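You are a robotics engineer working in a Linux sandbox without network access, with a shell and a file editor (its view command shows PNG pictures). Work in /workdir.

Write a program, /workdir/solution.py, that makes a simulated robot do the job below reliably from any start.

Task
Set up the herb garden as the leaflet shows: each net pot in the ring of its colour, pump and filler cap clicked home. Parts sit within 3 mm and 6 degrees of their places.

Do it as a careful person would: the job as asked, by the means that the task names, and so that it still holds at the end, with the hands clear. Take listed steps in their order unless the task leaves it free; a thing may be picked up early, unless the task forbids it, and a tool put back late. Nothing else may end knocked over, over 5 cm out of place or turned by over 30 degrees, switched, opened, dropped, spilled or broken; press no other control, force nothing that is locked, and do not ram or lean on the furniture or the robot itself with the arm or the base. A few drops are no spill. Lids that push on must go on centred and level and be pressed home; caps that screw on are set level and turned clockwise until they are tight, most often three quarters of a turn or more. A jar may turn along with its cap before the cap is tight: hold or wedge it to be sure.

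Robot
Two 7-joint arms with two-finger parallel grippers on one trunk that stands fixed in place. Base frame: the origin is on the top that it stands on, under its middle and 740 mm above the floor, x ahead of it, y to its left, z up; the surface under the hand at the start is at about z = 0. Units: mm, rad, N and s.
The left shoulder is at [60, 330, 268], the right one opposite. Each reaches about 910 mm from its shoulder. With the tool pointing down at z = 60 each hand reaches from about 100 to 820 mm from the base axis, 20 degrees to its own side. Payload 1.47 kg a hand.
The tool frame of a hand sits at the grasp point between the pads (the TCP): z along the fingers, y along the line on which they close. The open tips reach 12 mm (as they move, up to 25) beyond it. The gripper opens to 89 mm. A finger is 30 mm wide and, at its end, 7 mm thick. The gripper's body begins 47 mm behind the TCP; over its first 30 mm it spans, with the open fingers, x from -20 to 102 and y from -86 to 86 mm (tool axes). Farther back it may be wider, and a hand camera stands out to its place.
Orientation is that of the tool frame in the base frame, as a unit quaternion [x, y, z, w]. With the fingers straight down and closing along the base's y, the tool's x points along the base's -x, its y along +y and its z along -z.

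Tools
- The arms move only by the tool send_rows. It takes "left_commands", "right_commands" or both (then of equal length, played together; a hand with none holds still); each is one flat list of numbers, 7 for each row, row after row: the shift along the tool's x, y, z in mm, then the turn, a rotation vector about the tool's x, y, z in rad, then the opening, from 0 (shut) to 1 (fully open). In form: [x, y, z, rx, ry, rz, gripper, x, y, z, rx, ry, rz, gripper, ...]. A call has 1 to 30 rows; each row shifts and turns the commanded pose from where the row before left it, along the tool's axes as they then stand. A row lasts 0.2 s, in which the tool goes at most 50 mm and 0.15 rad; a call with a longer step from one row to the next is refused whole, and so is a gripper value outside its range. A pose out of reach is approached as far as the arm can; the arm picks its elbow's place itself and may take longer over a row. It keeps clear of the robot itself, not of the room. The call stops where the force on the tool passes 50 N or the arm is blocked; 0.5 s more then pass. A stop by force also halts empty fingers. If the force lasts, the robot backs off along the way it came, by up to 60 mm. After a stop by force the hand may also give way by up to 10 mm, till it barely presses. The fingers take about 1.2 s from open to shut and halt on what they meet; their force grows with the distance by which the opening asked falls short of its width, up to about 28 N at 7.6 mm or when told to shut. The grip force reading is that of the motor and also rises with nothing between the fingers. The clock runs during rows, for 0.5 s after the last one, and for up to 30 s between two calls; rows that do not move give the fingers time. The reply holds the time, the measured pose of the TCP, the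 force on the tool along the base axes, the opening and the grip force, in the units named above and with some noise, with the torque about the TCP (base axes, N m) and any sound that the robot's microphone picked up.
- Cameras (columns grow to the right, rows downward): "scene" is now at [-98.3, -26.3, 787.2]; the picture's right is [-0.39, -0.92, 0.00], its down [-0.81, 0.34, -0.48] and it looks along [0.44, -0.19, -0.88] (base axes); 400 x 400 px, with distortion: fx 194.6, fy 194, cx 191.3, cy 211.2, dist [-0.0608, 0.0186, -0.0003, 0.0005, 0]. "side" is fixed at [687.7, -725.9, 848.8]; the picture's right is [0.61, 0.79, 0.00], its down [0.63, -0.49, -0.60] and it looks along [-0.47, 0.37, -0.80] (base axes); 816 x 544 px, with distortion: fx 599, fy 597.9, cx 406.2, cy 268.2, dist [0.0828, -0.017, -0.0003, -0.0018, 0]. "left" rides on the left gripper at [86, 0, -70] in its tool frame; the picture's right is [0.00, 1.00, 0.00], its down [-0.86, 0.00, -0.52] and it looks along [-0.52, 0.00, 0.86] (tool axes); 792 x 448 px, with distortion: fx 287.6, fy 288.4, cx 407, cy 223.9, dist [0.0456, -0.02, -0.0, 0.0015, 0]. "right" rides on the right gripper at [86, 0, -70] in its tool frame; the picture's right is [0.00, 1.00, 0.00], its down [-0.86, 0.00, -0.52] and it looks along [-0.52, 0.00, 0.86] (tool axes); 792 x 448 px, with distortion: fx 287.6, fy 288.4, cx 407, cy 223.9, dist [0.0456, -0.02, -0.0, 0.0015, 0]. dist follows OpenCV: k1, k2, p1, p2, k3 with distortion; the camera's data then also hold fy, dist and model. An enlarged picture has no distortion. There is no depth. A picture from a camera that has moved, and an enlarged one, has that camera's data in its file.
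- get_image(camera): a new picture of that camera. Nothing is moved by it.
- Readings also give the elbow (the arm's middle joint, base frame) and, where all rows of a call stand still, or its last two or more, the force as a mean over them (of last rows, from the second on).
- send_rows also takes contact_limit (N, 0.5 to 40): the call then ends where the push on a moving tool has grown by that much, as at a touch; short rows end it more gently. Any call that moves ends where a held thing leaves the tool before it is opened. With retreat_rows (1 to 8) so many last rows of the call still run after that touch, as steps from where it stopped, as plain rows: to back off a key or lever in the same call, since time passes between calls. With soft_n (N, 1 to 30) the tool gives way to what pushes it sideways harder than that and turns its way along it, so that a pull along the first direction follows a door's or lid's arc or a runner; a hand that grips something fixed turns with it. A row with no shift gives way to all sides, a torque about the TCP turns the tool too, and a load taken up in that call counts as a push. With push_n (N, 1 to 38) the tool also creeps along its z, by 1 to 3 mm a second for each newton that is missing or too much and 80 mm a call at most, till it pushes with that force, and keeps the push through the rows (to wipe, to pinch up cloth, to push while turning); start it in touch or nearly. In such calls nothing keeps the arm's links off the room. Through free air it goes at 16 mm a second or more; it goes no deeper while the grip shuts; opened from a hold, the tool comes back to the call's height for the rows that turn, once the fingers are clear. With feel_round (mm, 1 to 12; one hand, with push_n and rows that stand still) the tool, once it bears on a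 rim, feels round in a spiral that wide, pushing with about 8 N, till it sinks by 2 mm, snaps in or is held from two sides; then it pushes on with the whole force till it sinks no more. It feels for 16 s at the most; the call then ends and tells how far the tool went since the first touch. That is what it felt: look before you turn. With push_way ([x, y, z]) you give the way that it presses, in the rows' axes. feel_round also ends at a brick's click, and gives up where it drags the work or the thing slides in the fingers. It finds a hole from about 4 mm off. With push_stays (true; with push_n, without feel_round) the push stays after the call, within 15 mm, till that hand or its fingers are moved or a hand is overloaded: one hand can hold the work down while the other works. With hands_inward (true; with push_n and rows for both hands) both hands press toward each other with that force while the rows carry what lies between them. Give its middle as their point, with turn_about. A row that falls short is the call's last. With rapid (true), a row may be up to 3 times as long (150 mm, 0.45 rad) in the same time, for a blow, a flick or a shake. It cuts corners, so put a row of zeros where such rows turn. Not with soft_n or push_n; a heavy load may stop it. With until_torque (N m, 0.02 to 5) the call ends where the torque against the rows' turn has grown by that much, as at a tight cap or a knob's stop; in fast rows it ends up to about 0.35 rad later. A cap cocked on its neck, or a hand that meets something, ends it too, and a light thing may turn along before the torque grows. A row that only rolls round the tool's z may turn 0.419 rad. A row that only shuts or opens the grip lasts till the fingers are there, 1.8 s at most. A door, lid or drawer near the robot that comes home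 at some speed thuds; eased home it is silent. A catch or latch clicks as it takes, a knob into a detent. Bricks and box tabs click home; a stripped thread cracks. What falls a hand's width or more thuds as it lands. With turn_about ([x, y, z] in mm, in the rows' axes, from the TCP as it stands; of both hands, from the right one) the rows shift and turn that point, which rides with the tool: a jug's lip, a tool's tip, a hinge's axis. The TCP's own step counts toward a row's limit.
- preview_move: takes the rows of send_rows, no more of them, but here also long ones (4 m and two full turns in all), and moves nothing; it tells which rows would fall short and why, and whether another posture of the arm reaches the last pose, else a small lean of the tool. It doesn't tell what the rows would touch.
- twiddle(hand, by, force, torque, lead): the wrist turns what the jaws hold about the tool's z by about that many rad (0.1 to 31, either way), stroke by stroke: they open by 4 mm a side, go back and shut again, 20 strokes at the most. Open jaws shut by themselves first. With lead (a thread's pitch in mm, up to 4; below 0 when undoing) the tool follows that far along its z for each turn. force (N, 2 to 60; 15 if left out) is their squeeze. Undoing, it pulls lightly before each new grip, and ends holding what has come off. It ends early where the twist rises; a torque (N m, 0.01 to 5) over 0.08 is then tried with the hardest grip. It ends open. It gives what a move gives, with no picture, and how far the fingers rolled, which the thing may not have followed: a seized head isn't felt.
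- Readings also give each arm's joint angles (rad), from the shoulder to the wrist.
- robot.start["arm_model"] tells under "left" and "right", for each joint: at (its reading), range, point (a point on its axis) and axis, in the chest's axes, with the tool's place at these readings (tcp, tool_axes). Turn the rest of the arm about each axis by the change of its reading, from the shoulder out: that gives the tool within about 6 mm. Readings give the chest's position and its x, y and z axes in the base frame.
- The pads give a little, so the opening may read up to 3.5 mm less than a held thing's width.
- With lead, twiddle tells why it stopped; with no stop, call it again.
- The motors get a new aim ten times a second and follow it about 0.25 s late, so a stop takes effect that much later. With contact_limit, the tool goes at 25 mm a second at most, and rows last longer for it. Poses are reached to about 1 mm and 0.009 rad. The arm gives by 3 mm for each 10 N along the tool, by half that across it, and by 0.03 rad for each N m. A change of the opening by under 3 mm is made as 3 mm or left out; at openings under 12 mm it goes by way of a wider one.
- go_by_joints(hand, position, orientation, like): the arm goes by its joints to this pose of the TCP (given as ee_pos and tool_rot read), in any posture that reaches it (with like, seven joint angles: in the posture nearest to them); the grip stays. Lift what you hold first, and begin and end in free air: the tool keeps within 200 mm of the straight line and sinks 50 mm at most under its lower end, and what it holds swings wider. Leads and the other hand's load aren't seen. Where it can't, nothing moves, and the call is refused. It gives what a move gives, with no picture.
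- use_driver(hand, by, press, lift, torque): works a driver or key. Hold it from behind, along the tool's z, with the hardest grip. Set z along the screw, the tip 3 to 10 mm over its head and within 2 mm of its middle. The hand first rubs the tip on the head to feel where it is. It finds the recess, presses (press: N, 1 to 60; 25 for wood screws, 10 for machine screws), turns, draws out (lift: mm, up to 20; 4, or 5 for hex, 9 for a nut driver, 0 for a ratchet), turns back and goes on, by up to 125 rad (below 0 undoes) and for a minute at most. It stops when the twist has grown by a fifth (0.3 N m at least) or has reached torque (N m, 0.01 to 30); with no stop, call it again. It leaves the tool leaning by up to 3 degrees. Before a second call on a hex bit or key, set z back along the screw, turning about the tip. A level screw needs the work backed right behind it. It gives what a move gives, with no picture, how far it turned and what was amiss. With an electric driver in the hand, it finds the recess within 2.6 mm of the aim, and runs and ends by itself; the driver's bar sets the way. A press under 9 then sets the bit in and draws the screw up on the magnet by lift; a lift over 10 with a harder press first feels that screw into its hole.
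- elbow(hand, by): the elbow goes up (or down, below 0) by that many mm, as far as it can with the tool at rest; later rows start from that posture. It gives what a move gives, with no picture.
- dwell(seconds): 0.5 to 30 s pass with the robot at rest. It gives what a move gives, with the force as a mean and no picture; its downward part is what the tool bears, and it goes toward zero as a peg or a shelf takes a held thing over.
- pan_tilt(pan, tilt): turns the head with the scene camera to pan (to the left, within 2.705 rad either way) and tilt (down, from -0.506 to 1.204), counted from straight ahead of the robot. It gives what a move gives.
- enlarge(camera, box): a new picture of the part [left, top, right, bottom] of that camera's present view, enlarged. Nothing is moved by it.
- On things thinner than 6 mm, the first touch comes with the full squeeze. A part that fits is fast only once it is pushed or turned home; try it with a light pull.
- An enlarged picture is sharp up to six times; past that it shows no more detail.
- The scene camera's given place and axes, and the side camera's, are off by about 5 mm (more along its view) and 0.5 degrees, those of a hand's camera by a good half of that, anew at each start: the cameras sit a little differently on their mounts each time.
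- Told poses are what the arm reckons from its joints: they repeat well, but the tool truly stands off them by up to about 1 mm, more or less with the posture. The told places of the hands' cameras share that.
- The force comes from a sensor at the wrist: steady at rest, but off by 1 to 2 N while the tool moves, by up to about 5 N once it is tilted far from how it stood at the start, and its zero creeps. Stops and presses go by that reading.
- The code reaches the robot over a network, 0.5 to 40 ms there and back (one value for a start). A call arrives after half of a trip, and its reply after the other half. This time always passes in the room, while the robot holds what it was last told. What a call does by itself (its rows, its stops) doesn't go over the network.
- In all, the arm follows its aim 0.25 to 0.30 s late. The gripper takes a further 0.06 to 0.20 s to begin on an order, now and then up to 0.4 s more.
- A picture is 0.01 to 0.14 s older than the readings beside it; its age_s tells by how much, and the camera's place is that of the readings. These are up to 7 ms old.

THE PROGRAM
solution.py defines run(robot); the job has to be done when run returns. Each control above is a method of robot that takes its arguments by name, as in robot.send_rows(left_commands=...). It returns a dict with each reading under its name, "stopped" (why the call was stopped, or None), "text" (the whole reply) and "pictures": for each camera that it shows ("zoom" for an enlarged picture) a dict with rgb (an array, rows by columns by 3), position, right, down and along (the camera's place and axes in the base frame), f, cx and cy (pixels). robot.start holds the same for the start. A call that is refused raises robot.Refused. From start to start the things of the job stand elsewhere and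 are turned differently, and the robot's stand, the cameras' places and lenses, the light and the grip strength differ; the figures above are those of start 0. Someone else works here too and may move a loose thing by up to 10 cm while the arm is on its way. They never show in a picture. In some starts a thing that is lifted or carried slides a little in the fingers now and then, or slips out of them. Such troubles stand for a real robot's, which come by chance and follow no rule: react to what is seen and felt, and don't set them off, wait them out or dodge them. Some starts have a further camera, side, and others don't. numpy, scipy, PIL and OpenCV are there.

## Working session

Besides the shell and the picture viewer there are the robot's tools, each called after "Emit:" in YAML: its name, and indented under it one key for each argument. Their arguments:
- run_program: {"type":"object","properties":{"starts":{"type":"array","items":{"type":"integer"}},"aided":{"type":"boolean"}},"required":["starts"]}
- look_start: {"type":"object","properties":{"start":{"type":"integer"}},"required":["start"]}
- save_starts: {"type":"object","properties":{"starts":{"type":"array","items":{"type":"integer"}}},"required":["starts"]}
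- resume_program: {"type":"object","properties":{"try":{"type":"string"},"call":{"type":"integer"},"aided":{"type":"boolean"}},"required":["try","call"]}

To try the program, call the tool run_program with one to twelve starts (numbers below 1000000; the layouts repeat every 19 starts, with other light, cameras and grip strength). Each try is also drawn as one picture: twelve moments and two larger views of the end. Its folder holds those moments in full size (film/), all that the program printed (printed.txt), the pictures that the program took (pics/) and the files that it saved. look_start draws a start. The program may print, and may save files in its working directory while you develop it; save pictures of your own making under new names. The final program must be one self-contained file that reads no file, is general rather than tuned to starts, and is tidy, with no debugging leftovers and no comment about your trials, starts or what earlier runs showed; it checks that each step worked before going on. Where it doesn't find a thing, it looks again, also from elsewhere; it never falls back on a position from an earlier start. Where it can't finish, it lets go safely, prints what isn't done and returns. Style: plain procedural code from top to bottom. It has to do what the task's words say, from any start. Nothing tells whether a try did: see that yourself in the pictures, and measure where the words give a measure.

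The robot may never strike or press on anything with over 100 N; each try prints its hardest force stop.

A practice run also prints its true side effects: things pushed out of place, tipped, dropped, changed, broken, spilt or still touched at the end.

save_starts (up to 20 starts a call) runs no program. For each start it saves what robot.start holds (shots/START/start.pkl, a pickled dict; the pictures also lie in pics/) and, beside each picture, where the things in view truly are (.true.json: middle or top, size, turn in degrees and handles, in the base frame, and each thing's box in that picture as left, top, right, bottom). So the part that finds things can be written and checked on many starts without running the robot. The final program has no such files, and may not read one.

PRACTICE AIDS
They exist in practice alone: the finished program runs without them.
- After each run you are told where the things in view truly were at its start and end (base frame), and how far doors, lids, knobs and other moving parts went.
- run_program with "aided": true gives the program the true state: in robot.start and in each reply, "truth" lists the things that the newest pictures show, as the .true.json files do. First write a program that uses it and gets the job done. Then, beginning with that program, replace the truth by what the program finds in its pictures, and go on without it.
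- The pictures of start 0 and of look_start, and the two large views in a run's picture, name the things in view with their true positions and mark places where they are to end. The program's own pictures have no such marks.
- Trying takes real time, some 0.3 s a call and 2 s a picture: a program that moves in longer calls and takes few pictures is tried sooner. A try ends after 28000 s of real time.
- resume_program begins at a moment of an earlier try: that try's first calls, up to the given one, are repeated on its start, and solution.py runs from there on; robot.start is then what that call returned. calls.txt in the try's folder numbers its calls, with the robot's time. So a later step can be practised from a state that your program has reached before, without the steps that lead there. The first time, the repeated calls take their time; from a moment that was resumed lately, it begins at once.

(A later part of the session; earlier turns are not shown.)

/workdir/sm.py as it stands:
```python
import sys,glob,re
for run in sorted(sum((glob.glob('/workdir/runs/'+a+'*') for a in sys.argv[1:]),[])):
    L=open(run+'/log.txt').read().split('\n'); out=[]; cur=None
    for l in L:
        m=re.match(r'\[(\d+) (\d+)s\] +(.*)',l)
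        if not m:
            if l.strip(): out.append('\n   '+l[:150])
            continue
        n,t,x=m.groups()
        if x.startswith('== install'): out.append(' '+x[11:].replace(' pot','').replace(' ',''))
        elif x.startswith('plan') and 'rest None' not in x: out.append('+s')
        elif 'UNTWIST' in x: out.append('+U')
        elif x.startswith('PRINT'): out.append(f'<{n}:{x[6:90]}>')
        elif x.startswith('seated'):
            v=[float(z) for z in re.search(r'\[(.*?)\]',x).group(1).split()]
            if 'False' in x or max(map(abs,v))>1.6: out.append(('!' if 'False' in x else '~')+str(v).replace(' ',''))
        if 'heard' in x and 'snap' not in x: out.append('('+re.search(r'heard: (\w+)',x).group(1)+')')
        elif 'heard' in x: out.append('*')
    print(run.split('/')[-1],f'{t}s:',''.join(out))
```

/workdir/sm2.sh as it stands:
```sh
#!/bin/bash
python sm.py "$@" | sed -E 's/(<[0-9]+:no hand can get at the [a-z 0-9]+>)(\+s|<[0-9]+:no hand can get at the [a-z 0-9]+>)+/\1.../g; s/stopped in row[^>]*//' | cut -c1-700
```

Emit:
run_program:
  starts: [38,39,40,41,42,43,44,45,46,47]
  aided: true

```text
start 38: the program ran to its end; ended at 818 s after 651 calls; force stops 0; side effects: none; picture: runs/039_start38/film.png
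truly, at the start (base frame, mm): red level float middle [463.0, -563.0, 43.0], turned -177.0 degrees; planting deck middle [234.0, 116.0, 32.0], turned -91.0 degrees; green net pot middle [240.0, -528.0, 30.0], turned -90.0 degrees; seed plug middle [395.0, -376.0, 35.0], turned -90.0 degrees; clear dome middle [320.0, -376.0, 26.0], turned -90.0 degrees; purple net pot middle [203.0, -300.0, 22.0], turned -4.0 degrees; seed plug middle [395.0, -452.0, 35.0], turned -90.0 degrees; clear dome middle [320.0, -452.0, 26.0], turned -90.0 degrees; yellow net pot middle [84.0, -568.0, 22.0], turned -175.0 degrees; seed plug middle [395.0, -528.0, 35.0], turned -90.0 degrees; clear dome middle [320.0, -528.0, 26.0], turned -90.0 degrees; orange net pot middle [151.0, -450.0, 22.0], turned 162.0 degrees; seed plug middle [427.0, -616.0, 35.0], turned 32.0 degrees; clear dome middle [320.0, -604.0, 26.0], turned -90.0 degrees; lamp post middle [427.0, 11.0, 93.0], turned -91.0 degrees; grow lamp middle [372.0, 113.0, 28.0], turned -91.0 degrees
truly, at the end (base frame, mm): red level float middle [275.0, -80.0, 43.0], turned -139.0 degrees; planting deck middle [308.0, -180.0, 68.0], turned -90.0 degrees; green net pot middle [326.0, -96.0, 49.0], turned 102.0 degrees; seed plug middle [326.0, -208.0, 57.0], turned -56.0 degrees; clear dome middle [326.0, -264.0, 79.0], turned 30.0 degrees; purple net pot middle [326.0, -151.0, 49.0], turned 63.0 degrees; seed plug middle [325.0, -96.0, 57.0], turned -22.0 degrees; clear dome middle [325.0, -96.0, 79.0], turned 0.0 degrees; yellow net pot middle [326.0, -207.0, 49.0], turned -45.0 degrees; seed plug middle [325.0, -151.0, 57.0], turned -26.0 degrees; clear dome middle [326.0, -152.0, 79.0], turned 20.0 degrees; orange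 net pot middle [326.0, -264.0, 49.0], turned -175.0 degrees; seed plug middle [325.0, -263.0, 57.0], turned 89.0 degrees; clear dome middle [326.0, -208.0, 79.0], turned 20.0 degrees; lamp post middle [379.0, -180.0, 105.0], turned -90.0 degrees; grow lamp middle [345.0, -180.0, 184.0], turned -90.0 degrees
the pump has slipped out
the fingers did not close on the green pot
the green pot is not where it was
The herb garden is set up.

start 39: the program ran to its end; ended at 703 s after 545 calls; force stops 0; side effects: none; picture: runs/039_start39/film.png
truly, at the start (base frame, mm): red level float middle [442.0, -137.0, 43.0], turned 35.0 degrees; planting deck middle [236.0, 464.0, 32.0], turned -99.0 degrees; green net pot middle [258.0, -246.0, 30.0], turned 89.0 degrees; seed plug middle [395.0, -76.0, 35.0], turned -90.0 degrees; clear dome middle [320.0, -76.0, 26.0], turned -90.0 degrees; purple net pot middle [244.0, -94.0, 30.0], turned 11.0 degrees; seed plug middle [395.0, -152.0, 35.0], turned -90.0 degrees; clear dome middle [320.0, -152.0, 26.0], turned -90.0 degrees; yellow net pot middle [240.0, -304.0, 30.0], turned -90.0 degrees; seed plug middle [460.0, -278.0, 35.0], turned 149.0 degrees; clear dome middle [320.0, -228.0, 26.0], turned -90.0 degrees; orange net pot middle [181.0, 3.0, 22.0], turned 146.0 degrees; seed plug middle [473.0, -381.0, 13.0], turned 179.0 degrees; clear dome middle [350.0, -305.0, 26.0], turned -5.0 degrees; lamp post middle [413.0, 337.0, 93.0], turned -99.0 degrees; grow lamp middle [440.0, 483.0, 19.0], turned 17.0 degrees
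truly, at the end (base frame, mm): red level float middle [275.0, 219.0, 43.0], turned 108.0 degrees; planting deck middle [308.0, 121.0, 68.0], turned -90.0 degrees; green net pot middle [325.0, 205.0, 49.0], turned 40.0 degrees; seed plug middle [326.0, 36.0, 57.0], turned -73.0 degrees; clear dome middle [326.0, 149.0, 79.0], turned -94.0 degrees; purple net pot middle [325.0, 149.0, 49.0], turned 60.0 degrees; seed plug middle [326.0, 93.0, 57.0], turned -63.0 degrees; clear dome middle [325.0, 204.0, 79.0], turned -57.0 degrees; yellow net pot middle [326.0, 93.0, 49.0], turned -6.0 degrees; seed plug middle [325.0, 205.0, 57.0], turned -160.0 degrees; clear dome middle [326.0, 37.0, 79.0], turned -54.0 degrees; orange net pot middle [326.0, 37.0, 49.0], turned -168.0 degrees; seed plug middle [325.0, 148.0, 57.0], turned 25.0 degrees; clear dome middle [326.0, 92.0, 79.0], turned 50.0 degrees; lamp post middle [378.0, 120.0, 105.0], turned -90.0 degrees; grow lamp middle [345.0, 120.0, 184.0], turned -90.0 degrees
The herb garden is set up.

start 40: the program ran to its end; ended at 632 s after 505 calls; force stops 0; side effects: none; picture: runs/039_start40/film.png
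truly, at the start (base frame, mm): red level float middle [418.0, -135.0, 43.0], turned 0.0 degrees; planting deck middle [234.0, 410.0, 32.0], turned -84.0 degrees; green net pot middle [169.0, -262.0, 22.0], turned 121.0 degrees; seed plug middle [395.0, -76.0, 35.0], turned -90.0 degrees; clear dome middle [320.0, -76.0, 26.0], turned -90.0 degrees; purple net pot middle [230.0, -58.0, 30.0], turned 76.0 degrees; seed plug middle [422.0, -191.0, 35.0], turned -72.0 degrees; clear dome middle [320.0, -152.0, 26.0], turned -90.0 degrees; yellow net pot middle [240.0, -304.0, 30.0], turned -90.0 degrees; seed plug middle [420.0, -242.0, 35.0], turned -87.0 degrees; clear dome middle [320.0, -228.0, 26.0], turned -90.0 degrees; orange net pot middle [149.0, -105.0, 22.0], turned -132.0 degrees; seed plug middle [366.0, -308.0, 35.0], turned -92.0 degrees; clear dome middle [484.0, -339.0, 23.0], turned -127.0 degrees; lamp post middle [438.0, 330.0, 93.0], turned -84.0 degrees; grow lamp middle [426.0, 436.0, 19.0], turned -22.0 degrees
truly, at the end (base frame, mm): red level float middle [275.0, 219.0, 43.0], turned 71.0 degrees; planting deck middle [308.0, 121.0, 68.0], turned -90.0 degrees; green net pot middle [326.0, 205.0, 49.0], turned 142.0 degrees; seed plug middle [327.0, 37.0, 57.0], turned -61.0 degrees; clear dome middle [326.0, 93.0, 79.0], turned -85.0 degrees; purple net pot middle [326.0, 149.0, 49.0], turned 115.0 degrees; seed plug middle [326.0, 93.0, 57.0], turned -40.0 degrees; clear dome middle [325.0, 149.0, 79.0], turned -53.0 degrees; yellow net pot middle [326.0, 93.0, 49.0], turned -8.0 degrees; seed plug middle [327.0, 149.0, 57.0], turned -106.0 degrees; clear dome middle [326.0, 204.0, 79.0], turned -70.0 degrees; orange net pot middle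 [326.0, 37.0, 49.0], turned -143.0 degrees; seed plug middle [327.0, 205.0, 57.0], turned -36.0 degrees; clear dome middle [326.0, 37.0, 79.0], turned -27.0 degrees; lamp post middle [378.0, 120.0, 105.0], turned -90.0 degrees; grow lamp middle [345.0, 120.0, 184.0], turned -90.0 degrees
The herb garden is set up.

start 41: the program ran to its end; ended at 804 s after 623 calls; force stops 0; side effects: none; picture: runs/039_start41/film.png
truly, at the start (base frame, mm): red level float middle [385.0, -71.0, 43.0], turned -100.0 degrees; planting deck middle [201.0, 459.0, 32.0], turned -82.0 degrees; green net pot middle [190.0, -178.0, 30.0], turned -90.0 degrees; seed plug middle [353.0, 3.0, 35.0], turned 53.0 degrees; clear dome middle [246.0, -20.0, 26.0], turned -157.0 degrees; purple net pot middle [159.0, 112.0, 22.0], turned 3.0 degrees; seed plug middle [322.0, -128.0, 35.0], turned -90.0 degrees; clear dome middle [270.0, -102.0, 26.0], turned -90.0 degrees; yellow net pot middle [23.0, -235.0, 22.0], turned -37.0 degrees; seed plug middle [345.0, -178.0, 35.0], turned -90.0 degrees; clear dome middle [270.0, -178.0, 26.0], turned -90.0 degrees; orange net pot middle [75.0, -76.0, 22.0], turned 100.0 degrees; seed plug middle [257.0, -276.0, 35.0], turned 45.0 degrees; clear dome middle [423.0, -261.0, 26.0], turned 174.0 degrees; lamp post middle [407.0, 386.0, 93.0], turned -82.0 degrees; grow lamp middle [380.0, 553.0, 19.0], turned 38.0 degrees
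truly, at the end (base frame, mm): red level float middle [225.0, 270.0, 43.0], turned -52.0 degrees; planting deck middle [258.0, 171.0, 68.0], turned -90.0 degrees; green net pot middle [276.0, 255.0, 49.0], turned -62.0 degrees; seed plug middle [275.0, 86.0, 57.0], turned 71.0 degrees; clear dome middle [276.0, 142.0, 79.0], turned -141.0 degrees; purple net pot middle [276.0, 199.0, 49.0], turned -82.0 degrees; seed plug middle [275.0, 255.0, 57.0], turned -69.0 degrees; clear dome middle [276.0, 199.0, 79.0], turned -84.0 degrees; yellow net pot middle [276.0, 143.0, 49.0], turned -37.0 degrees; seed plug middle [276.0, 142.0, 57.0], turned -39.0 degrees; clear dome middle [275.0, 254.0, 79.0], turned -65.0 degrees; orange net pot middle [276.0, 86.0, 49.0], turned 79.0 degrees; seed plug middle [275.0, 199.0, 57.0], turned 86.0 degrees; clear dome middle [276.0, 86.0, 79.0], turned -127.0 degrees; lamp post middle [329.0, 170.0, 105.0], turned -90.0 degrees; grow lamp middle [295.0, 170.0, 184.0], turned -90.0 degrees
the float cannot be put in from this grip
the left hand did not arrive (out of reach)
the post is not where it was
The herb garden is set up.

start 42: the program ran to its end; ended at 736 s after 557 calls; force stops 0; side effects: none; picture: runs/039_start42/film.png
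truly, at the start (base frame, mm): red level float middle [428.0, -474.0, 43.0], turned -75.0 degrees; planting deck middle [247.0, 254.0, 32.0], turned -101.0 degrees; green net pot middle [238.0, -447.0, 30.0], turned -113.0 degrees; seed plug middle [418.0, -211.0, 13.0], turned 180.0 degrees; clear dome middle [314.0, -250.0, 26.0], turned -177.0 degrees; purple net pot middle [240.0, -276.0, 30.0], turned -90.0 degrees; seed plug middle [478.0, -284.0, 35.0], turned -81.0 degrees; clear dome middle [320.0, -352.0, 26.0], turned -90.0 degrees; yellow net pot middle [136.0, -491.0, 22.0], turned 170.0 degrees; seed plug middle [397.0, -399.0, 35.0], turned 124.0 degrees; clear dome middle [327.0, -422.0, 26.0], turned 8.0 degrees; orange net pot middle [166.0, -207.0, 22.0], turned -133.0 degrees; seed plug middle [429.0, -526.0, 35.0], turned -146.0 degrees; clear dome middle [322.0, -520.0, 26.0], turned 56.0 degrees; lamp post middle [419.0, 118.0, 93.0], turned -101.0 degrees; grow lamp middle [383.0, 227.0, 28.0], turned -101.0 degrees
truly, at the end (base frame, mm): red level float middle [274.0, 20.0, 43.0], turned -67.0 degrees; planting deck middle [306.0, -80.0, 68.0], turned -91.0 degrees; green net pot middle [325.0, 4.0, 49.0], turned -48.0 degrees; seed plug middle [325.0, 5.0, 57.0], turned -151.0 degrees; clear dome middle [323.0, -108.0, 79.0], turned 163.0 degrees; purple net pot middle [324.0, -52.0, 49.0], turned -22.0 degrees; seed plug middle [324.0, -52.0, 57.0], turned -3.0 degrees; clear dome middle [323.0, -52.0, 79.0], turned -21.0 degrees; yellow net pot middle [323.0, -108.0, 49.0], turned -44.0 degrees; seed plug middle [323.0, -108.0, 57.0], turned 164.0 degrees; clear dome middle [324.0, 4.0, 79.0], turned 108.0 degrees; orange net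 pot middle [322.0, -164.0, 49.0], turned -151.0 degrees; seed plug middle [322.0, -165.0, 57.0], turned -86.0 degrees; clear dome middle [322.0, -164.0, 79.0], turned 150.0 degrees; lamp post middle [376.0, -82.0, 105.0], turned 179.0 degrees; grow lamp middle [343.0, -82.0, 184.0], turned -91.0 degrees
The herb garden is set up.

start 43: the program ran to its end; ended at 802 s after 592 calls; force stops 0; side effects: none; picture: runs/039_start43/film.png
truly, at the start (base frame, mm): red level float middle [400.0, -115.0, 43.0], turned 58.0 degrees; planting deck middle [217.0, 454.0, 32.0], turned -88.0 degrees; green net pot middle [190.0, -178.0, 30.0], turned -90.0 degrees; seed plug middle [345.0, -26.0, 35.0], turned -90.0 degrees; clear dome middle [270.0, -26.0, 26.0], turned -90.0 degrees; purple net pot middle [155.0, 61.0, 17.0], turned 29.0 degrees; seed plug middle [357.0, -77.0, 35.0], turned 93.0 degrees; clear dome middle [270.0, -102.0, 26.0], turned -90.0 degrees; yellow net pot middle [70.0, -216.0, 22.0], turned 134.0 degrees; seed plug middle [330.0, -156.0, 35.0], turned -143.0 degrees; clear dome middle [270.0, -178.0, 26.0], turned -90.0 degrees; orange net pot middle [174.0, -56.0, 30.0], turned 48.0 degrees; seed plug middle [415.0, -240.0, 35.0], turned 65.0 degrees; clear dome middle [218.0, -263.0, 26.0], turned -64.0 degrees; lamp post middle [415.0, 361.0, 93.0], turned -88.0 degrees; grow lamp middle [355.0, 459.0, 28.0], turned -88.0 degrees
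truly, at the end (base frame, mm): red level float middle [225.0, 270.0, 43.0], turned 111.0 degrees; planting deck middle [258.0, 170.0, 68.0], turned -90.0 degrees; green net pot middle [276.0, 254.0, 49.0], turned -67.0 degrees; seed plug middle [276.0, 143.0, 57.0], turned -111.0 degrees; clear dome middle [276.0, 86.0, 79.0], turned -84.0 degrees; purple net pot middle [275.0, 198.0, 49.0], turned 142.0 degrees; seed plug middle [275.0, 86.0, 57.0], turned 119.0 degrees; clear dome middle [276.0, 254.0, 79.0], turned -75.0 degrees; yellow net pot middle [276.0, 142.0, 49.0], turned 139.0 degrees; seed plug middle [276.0, 254.0, 57.0], turned -80.0 degrees; clear dome middle [276.0, 142.0, 79.0], turned -87.0 degrees; orange net pot middle [275.0, 86.0, 49.0], turned 21.0 degrees; seed plug middle [275.0, 199.0, 57.0], turned 106.0 degrees; clear dome middle [274.0, 199.0, 79.0], turned -61.0 degrees; lamp post middle [329.0, 170.0, 105.0], turned -90.0 degrees; grow lamp middle [295.0, 171.0, 184.0], turned -90.0 degrees
the float cannot be put in from this grip
no hand can get at the pump
the yellow pot has slipped out
The herb garden is set up.

start 44: the program ran to its end; ended at 742 s after 594 calls; force stops 0; side effects: none; picture: runs/039_start44/film.png
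truly, at the start (base frame, mm): red level float middle [480.0, -467.0, 43.0], turned -170.0 degrees; planting deck middle [254.0, 247.0, 32.0], turned -101.0 degrees; green net pot middle [126.0, -459.0, 22.0], turned -56.0 degrees; seed plug middle [395.0, -276.0, 35.0], turned -90.0 degrees; clear dome middle [451.0, -346.0, 26.0], turned 6.0 degrees; purple net pot middle [214.0, -273.0, 30.0], turned 125.0 degrees; seed plug middle [395.0, -352.0, 35.0], turned -90.0 degrees; clear dome middle [320.0, -352.0, 26.0], turned -90.0 degrees; yellow net pot middle [240.0, -504.0, 30.0], turned -90.0 degrees; seed plug middle [416.0, -454.0, 35.0], turned 75.0 degrees; clear dome middle [351.0, -428.0, 26.0], turned -34.0 degrees; orange net pot middle [160.0, -189.0, 22.0], turned -48.0 degrees; seed plug middle [351.0, -516.0, 35.0], turned -129.0 degrees; clear dome middle [490.0, -545.0, 23.0], turned 2.0 degrees; lamp post middle [427.0, 112.0, 93.0], turned -101.0 degrees; grow lamp middle [458.0, 202.0, 19.0], turned -16.0 degrees
truly, at the end (base frame, mm): red level float middle [276.0, 20.0, 43.0], turned -157.0 degrees; planting deck middle [307.0, -80.0, 68.0], turned -90.0 degrees; green net pot middle [325.0, 4.0, 49.0], turned 10.0 degrees; seed plug middle [325.0, -165.0, 57.0], turned -75.0 degrees; clear dome middle [325.0, 4.0, 79.0], turned 52.0 degrees; purple net pot middle [325.0, -52.0, 49.0], turned -168.0 degrees; seed plug middle [325.0, -108.0, 57.0], turned -65.0 degrees; clear dome middle [325.0, -52.0, 79.0], turned -18.0 degrees; yellow net pot middle [325.0, -108.0, 49.0], turned 10.0 degrees; seed plug middle [324.0, 4.0, 57.0], turned 150.0 degrees; clear dome middle [325.0, -108.0, 79.0], turned 54.0 degrees; orange net pot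 middle [325.0, -165.0, 49.0], turned -58.0 degrees; seed plug middle [325.0, -53.0, 57.0], turned -54.0 degrees; clear dome middle [325.0, -164.0, 79.0], turned 117.0 degrees; lamp post middle [379.0, -80.0, 105.0], turned 180.0 degrees; grow lamp middle [345.0, -80.0, 184.0], turned -90.0 degrees
The herb garden is set up.

start 45: the program ran to its end; ended at 735 s after 629 calls; force stops 0; side effects: none; picture: runs/039_start45/film.png
truly, at the start (base frame, mm): red level float middle [465.0, -452.0, 43.0], turned -90.0 degrees; planting deck middle [275.0, 125.0, 32.0], turned -90.0 degrees; green net pot middle [240.0, -528.0, 30.0], turned -90.0 degrees; seed plug middle [395.0, -376.0, 35.0], turned -90.0 degrees; clear dome middle [311.0, -357.0, 26.0], turned 134.0 degrees; purple net pot middle [167.0, -367.0, 17.0], turned -105.0 degrees; seed plug middle [382.0, -423.0, 35.0], turned -66.0 degrees; clear dome middle [320.0, -452.0, 26.0], turned -90.0 degrees; yellow net pot middle [79.0, -572.0, 22.0], turned -164.0 degrees; seed plug middle [426.0, -511.0, 35.0], turned -115.0 degrees; clear dome middle [320.0, -528.0, 26.0], turned -90.0 degrees; orange net pot middle [45.0, -434.0, 22.0], turned -30.0 degrees; seed plug middle [432.0, -587.0, 35.0], turned -70.0 degrees; clear dome middle [320.0, -604.0, 26.0], turned -90.0 degrees; lamp post middle [470.0, 25.0, 93.0], turned -90.0 degrees; grow lamp middle [413.0, 125.0, 28.0], turned -90.0 degrees
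truly, at the end (base frame, mm): red level float middle [276.0, -80.0, 43.0], turned -79.0 degrees; planting deck middle [308.0, -179.0, 68.0], turned -90.0 degrees; green net pot middle [326.0, -96.0, 49.0], turned -17.0 degrees; seed plug middle [326.0, -151.0, 57.0], turned -44.0 degrees; clear dome middle [325.0, -264.0, 79.0], turned -174.0 degrees; purple net pot middle [326.0, -151.0, 49.0], turned -148.0 degrees; seed plug middle [326.0, -96.0, 57.0], turned -77.0 degrees; clear dome middle [326.0, -207.0, 79.0], turned -5.0 degrees; yellow net pot middle [326.0, -207.0, 49.0], turned -34.0 degrees; seed plug middle [325.0, -263.0, 57.0], turned -71.0 degrees; clear dome middle [325.0, -151.0, 79.0], turned 17.0 degrees; orange net pot middle [325.0, -263.0, 49.0], turned 128.0 degrees; seed plug middle [325.0, -207.0, 57.0], turned -13.0 degrees; clear dome middle [326.0, -95.0, 79.0], turned 16.0 degrees; lamp post middle [378.0, -180.0, 105.0], turned -90.0 degrees; grow lamp middle [345.0, -180.0, 184.0], turned -90.0 degrees
The herb garden is set up.

start 46: the program ran to its end; ended at 1037 s after 730 calls; force stops 0; side effects: none; picture: runs/039_start46/film.png
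truly, at the start (base frame, mm): red level float middle [494.0, -480.0, 43.0], turned -74.0 degrees; planting deck middle [240.0, 155.0, 32.0], turned -99.0 degrees; green net pot middle [240.0, -546.0, 30.0], turned -21.0 degrees; seed plug middle [404.0, -409.0, 35.0], turned -176.0 degrees; clear dome middle [320.0, -376.0, 26.0], turned -90.0 degrees; purple net pot middle [240.0, -376.0, 30.0], turned -90.0 degrees; seed plug middle [395.0, -452.0, 35.0], turned -90.0 degrees; clear dome middle [320.0, -452.0, 26.0], turned -90.0 degrees; yellow net pot middle [80.0, -601.0, 22.0], turned -151.0 degrees; seed plug middle [395.0, -528.0, 35.0], turned -90.0 degrees; clear dome middle [320.0, -528.0, 26.0], turned -90.0 degrees; orange net pot middle [152.0, -458.0, 22.0], turned 63.0 degrees; seed plug middle [496.0, -613.0, 35.0], turned 166.0 degrees; clear dome middle [322.0, -614.0, 26.0], turned 96.0 degrees; lamp post middle [417.0, 26.0, 93.0], turned -99.0 degrees; grow lamp middle [502.0, 200.0, 14.0], turned -125.0 degrees
truly, at the end (base frame, mm): red level float middle [276.0, -79.0, 43.0], turned -51.0 degrees; planting deck middle [307.0, -180.0, 68.0], turned -90.0 degrees; green net pot middle [326.0, -95.0, 49.0], turned 41.0 degrees; seed plug middle [325.0, -152.0, 57.0], turned -134.0 degrees; clear dome middle [325.0, -95.0, 79.0], turned 14.0 degrees; purple net pot middle [325.0, -151.0, 49.0], turned -32.0 degrees; seed plug middle [326.0, -96.0, 57.0], turned 47.0 degrees; clear dome middle [325.0, -151.0, 79.0], turned 22.0 degrees; yellow net pot middle [325.0, -208.0, 49.0], turned -29.0 degrees; seed plug middle [324.0, -263.0, 57.0], turned -52.0 degrees; clear dome middle [325.0, -263.0, 79.0], turned -142.0 degrees; orange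 net pot middle [325.0, -264.0, 49.0], turned 68.0 degrees; seed plug middle [325.0, -207.0, 57.0], turned -141.0 degrees; clear dome middle [325.0, -207.0, 79.0], turned -144.0 degrees; lamp post middle [378.0, -180.0, 105.0], turned 180.0 degrees; grow lamp middle [345.0, -180.0, 184.0], turned -90.0 degrees
the deck has slipped out
the dome 4 has slipped out
the dome 4 has slipped out
the lamp has slipped out
The herb garden is set up.

start 47: the program ran to its end; ended at 717 s after 579 calls; force stops 0; side effects: none; picture: runs/039_start47/film.png
truly, at the start (base frame, mm): red level float middle [423.0, -427.0, 43.0], turned -33.0 degrees; planting deck middle [248.0, 162.0, 32.0], turned -102.0 degrees; green net pot middle [121.0, -545.0, 22.0], turned 128.0 degrees; seed plug middle [456.0, -515.0, 35.0], turned -25.0 degrees; clear dome middle [320.0, -376.0, 26.0], turned -90.0 degrees; purple net pot middle [202.0, -302.0, 22.0], turned -45.0 degrees; seed plug middle [466.0, -577.0, 35.0], turned 38.0 degrees; clear dome middle [320.0, -452.0, 26.0], turned -90.0 degrees; yellow net pot middle [240.0, -604.0, 30.0], turned -90.0 degrees; seed plug middle [395.0, -528.0, 35.0], turned -90.0 degrees; clear dome middle [329.0, -533.0, 26.0], turned 171.0 degrees; orange net pot middle [172.0, -466.0, 22.0], turned -171.0 degrees; seed plug middle [395.0, -604.0, 35.0], turned -90.0 degrees; clear dome middle [320.0, -604.0, 26.0], turned -90.0 degrees; lamp post middle [417.0, 23.0, 93.0], turned -102.0 degrees; grow lamp middle [438.0, 192.0, 28.0], turned -70.0 degrees
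truly, at the end (base frame, mm): red level float middle [275.0, -80.0, 43.0], turned -15.0 degrees; planting deck middle [308.0, -180.0, 68.0], turned -90.0 degrees; green net pot middle [326.0, -96.0, 49.0], turned -158.0 degrees; seed plug middle [326.0, -263.0, 57.0], turned 24.0 degrees; clear dome middle [326.0, -208.0, 79.0], turned 37.0 degrees; purple net pot middle [326.0, -152.0, 49.0], turned 2.0 degrees; seed plug middle [326.0, -208.0, 57.0], turned 156.0 degrees; clear dome middle [326.0, -264.0, 79.0], turned 3.0 degrees; yellow net pot middle [326.0, -207.0, 49.0], turned 35.0 degrees; seed plug middle [325.0, -152.0, 57.0], turned -51.0 degrees; clear dome middle [326.0, -96.0, 79.0], turned -83.0 degrees; orange net pot middle [326.0, -264.0, 49.0], turned 149.0 degrees; seed plug middle [326.0, -96.0, 57.0], turned -20.0 degrees; clear dome middle [326.0, -151.0, 79.0], turned 18.0 degrees; lamp post middle [379.0, -180.0, 105.0], turned -180.0 degrees; grow lamp middle [345.0, -180.0, 184.0], turned -90.0 degrees
the fingers did not close on the plug 3
the plug 3 is not where it was
The herb garden is set up.
```

```bash
cd /workdir; ls runs | tail -15; for s in 38 39 40 41 42 43 44 45 46 47; do ./sm2.sh 039_start$s; done 2>&1 | cut -c1-900; grep -c leant runs/039*/log.txt
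```

```text
035_start3
035_start8
036_start17
037_start17
038_start17
039_start38
039_start39
039_start40
039_start41
039_start42
039_start43
039_start44
039_start45
039_start46
039_start47
039_start38 818s:  float pump+s<126:the pump has slipped out>+s+s* float? deck green<234:the fingers did not close on the green pot><239:the green pot is not where it was>+s purple+s yellow orange+s plug1 plug2 plug3 plug4 dome1 dome2 dome3 dome4 cap* post dome1? dome2? dome3? dome4? lamp<651:The herb garden is set up.>
039_start39 703s:  float+U pump+U+s+U* float? deck green purple yellow orange+U plug1 plug2+s plug3 plug4~[-0.2,-1.7,0.1] dome1 dome2 dome3 dome4 cap* post dome1? dome2? dome3? dome4? lamp<545:The herb garden is set up.>
039_start40 632s:  float pump* float? deck green+s purple yellow orange+U plug1 plug2 plug3 plug4 dome1 dome2 dome3 dome4 cap* post dome1? dome2? dome3? dome4? lamp<505:The herb garden is set up.>
039_start41 804s:  float+U<107:the float cannot be put in from this grip>+U pump+s* float? deck green purple yellow+s orange plug1<341:the left hand did not arrive (out of reach)>+U plug2 plug3 plug4 dome1 dome2 dome3 dome4 cap* post dome1? dome2? dome3? dome4? lamp<591:the post is not where it was> post~[-1.7,-0.4,-0.1]<623:The herb garden is set up.>
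039_start42 736s:  float pump+U+s* float? deck green purple yellow orange+s plug1+U+s plug2 plug3 plug4 dome1 dome2 dome3 dome4 cap* post dome1? dome2? dome3? dome4? lamp<557:The herb garden is set up.>
039_start43 802s:  float+U<108:the float cannot be put in from this grip>+U pump+s+s<140:no hand can get at the pump>* float? deck green purple+s yellow+s(thud)<281:the yellow pot has slipped out>+U orange plug1 plug2 plug3 plug4 dome1 dome2 dome3 dome4 cap* post dome1? dome2? dome3? dome4? lamp<592:The herb garden is set up.>
039_start44 742s:  float pump+U+s+s* float? deck![1.5,0.3,3.8] green+s purple+U yellow+U orange plug1 plug2+U plug3 plug4 dome1 dome2 dome3 dome4 cap* post dome1? dome2? dome3? dome4? lamp<594:The herb garden is set up.>
039_start45 735s:  float pump+s* float? deck green purple+s+s+s+s+s yellow orange+s plug1 plug2 plug3 plug4 dome1 dome2 dome3 dome4 cap* post dome1? dome2? dome3? dome4? lamp<629:The herb garden is set up.>
039_start46 1037s:  float pump+s+s* float? deck<191:the deck has slipped out> green purple yellow orange+s+U plug1 plug2 plug3 plug4 dome1 dome2 dome3 dome4(thud)<490:the dome 4 has slipped out>+s+U(thud)<540:the dome 4 has slipped out>+s+s+U cap* post dome1? dome2? dome3? dome4? lamp(thud)<688:the lamp has slipped out><730:The herb garden is set up.>
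039_start47 717s:  float pump+s* float? deck green purple+s yellow orange plug1 plug2 plug3<338:the fingers did not close on the plug 3>+U<346:the plug 3 is not where it was>+s plug4 dome1 dome2 dome3 dome4 cap* post dome1? dome2? dome3? dome4? lamp<579:The herb garden is set up.>
runs/039_start38/log.txt:0
runs/039_start39/log.txt:0
runs/039_start40/log.txt:0
runs/039_start41/log.txt:0
runs/039_start42/log.txt:0
runs/039_start43/log.txt:0
runs/039_start44/log.txt:0
runs/039_start45/log.txt:0
runs/039_start46/log.txt:0
runs/039_start47/log.txt:0
```

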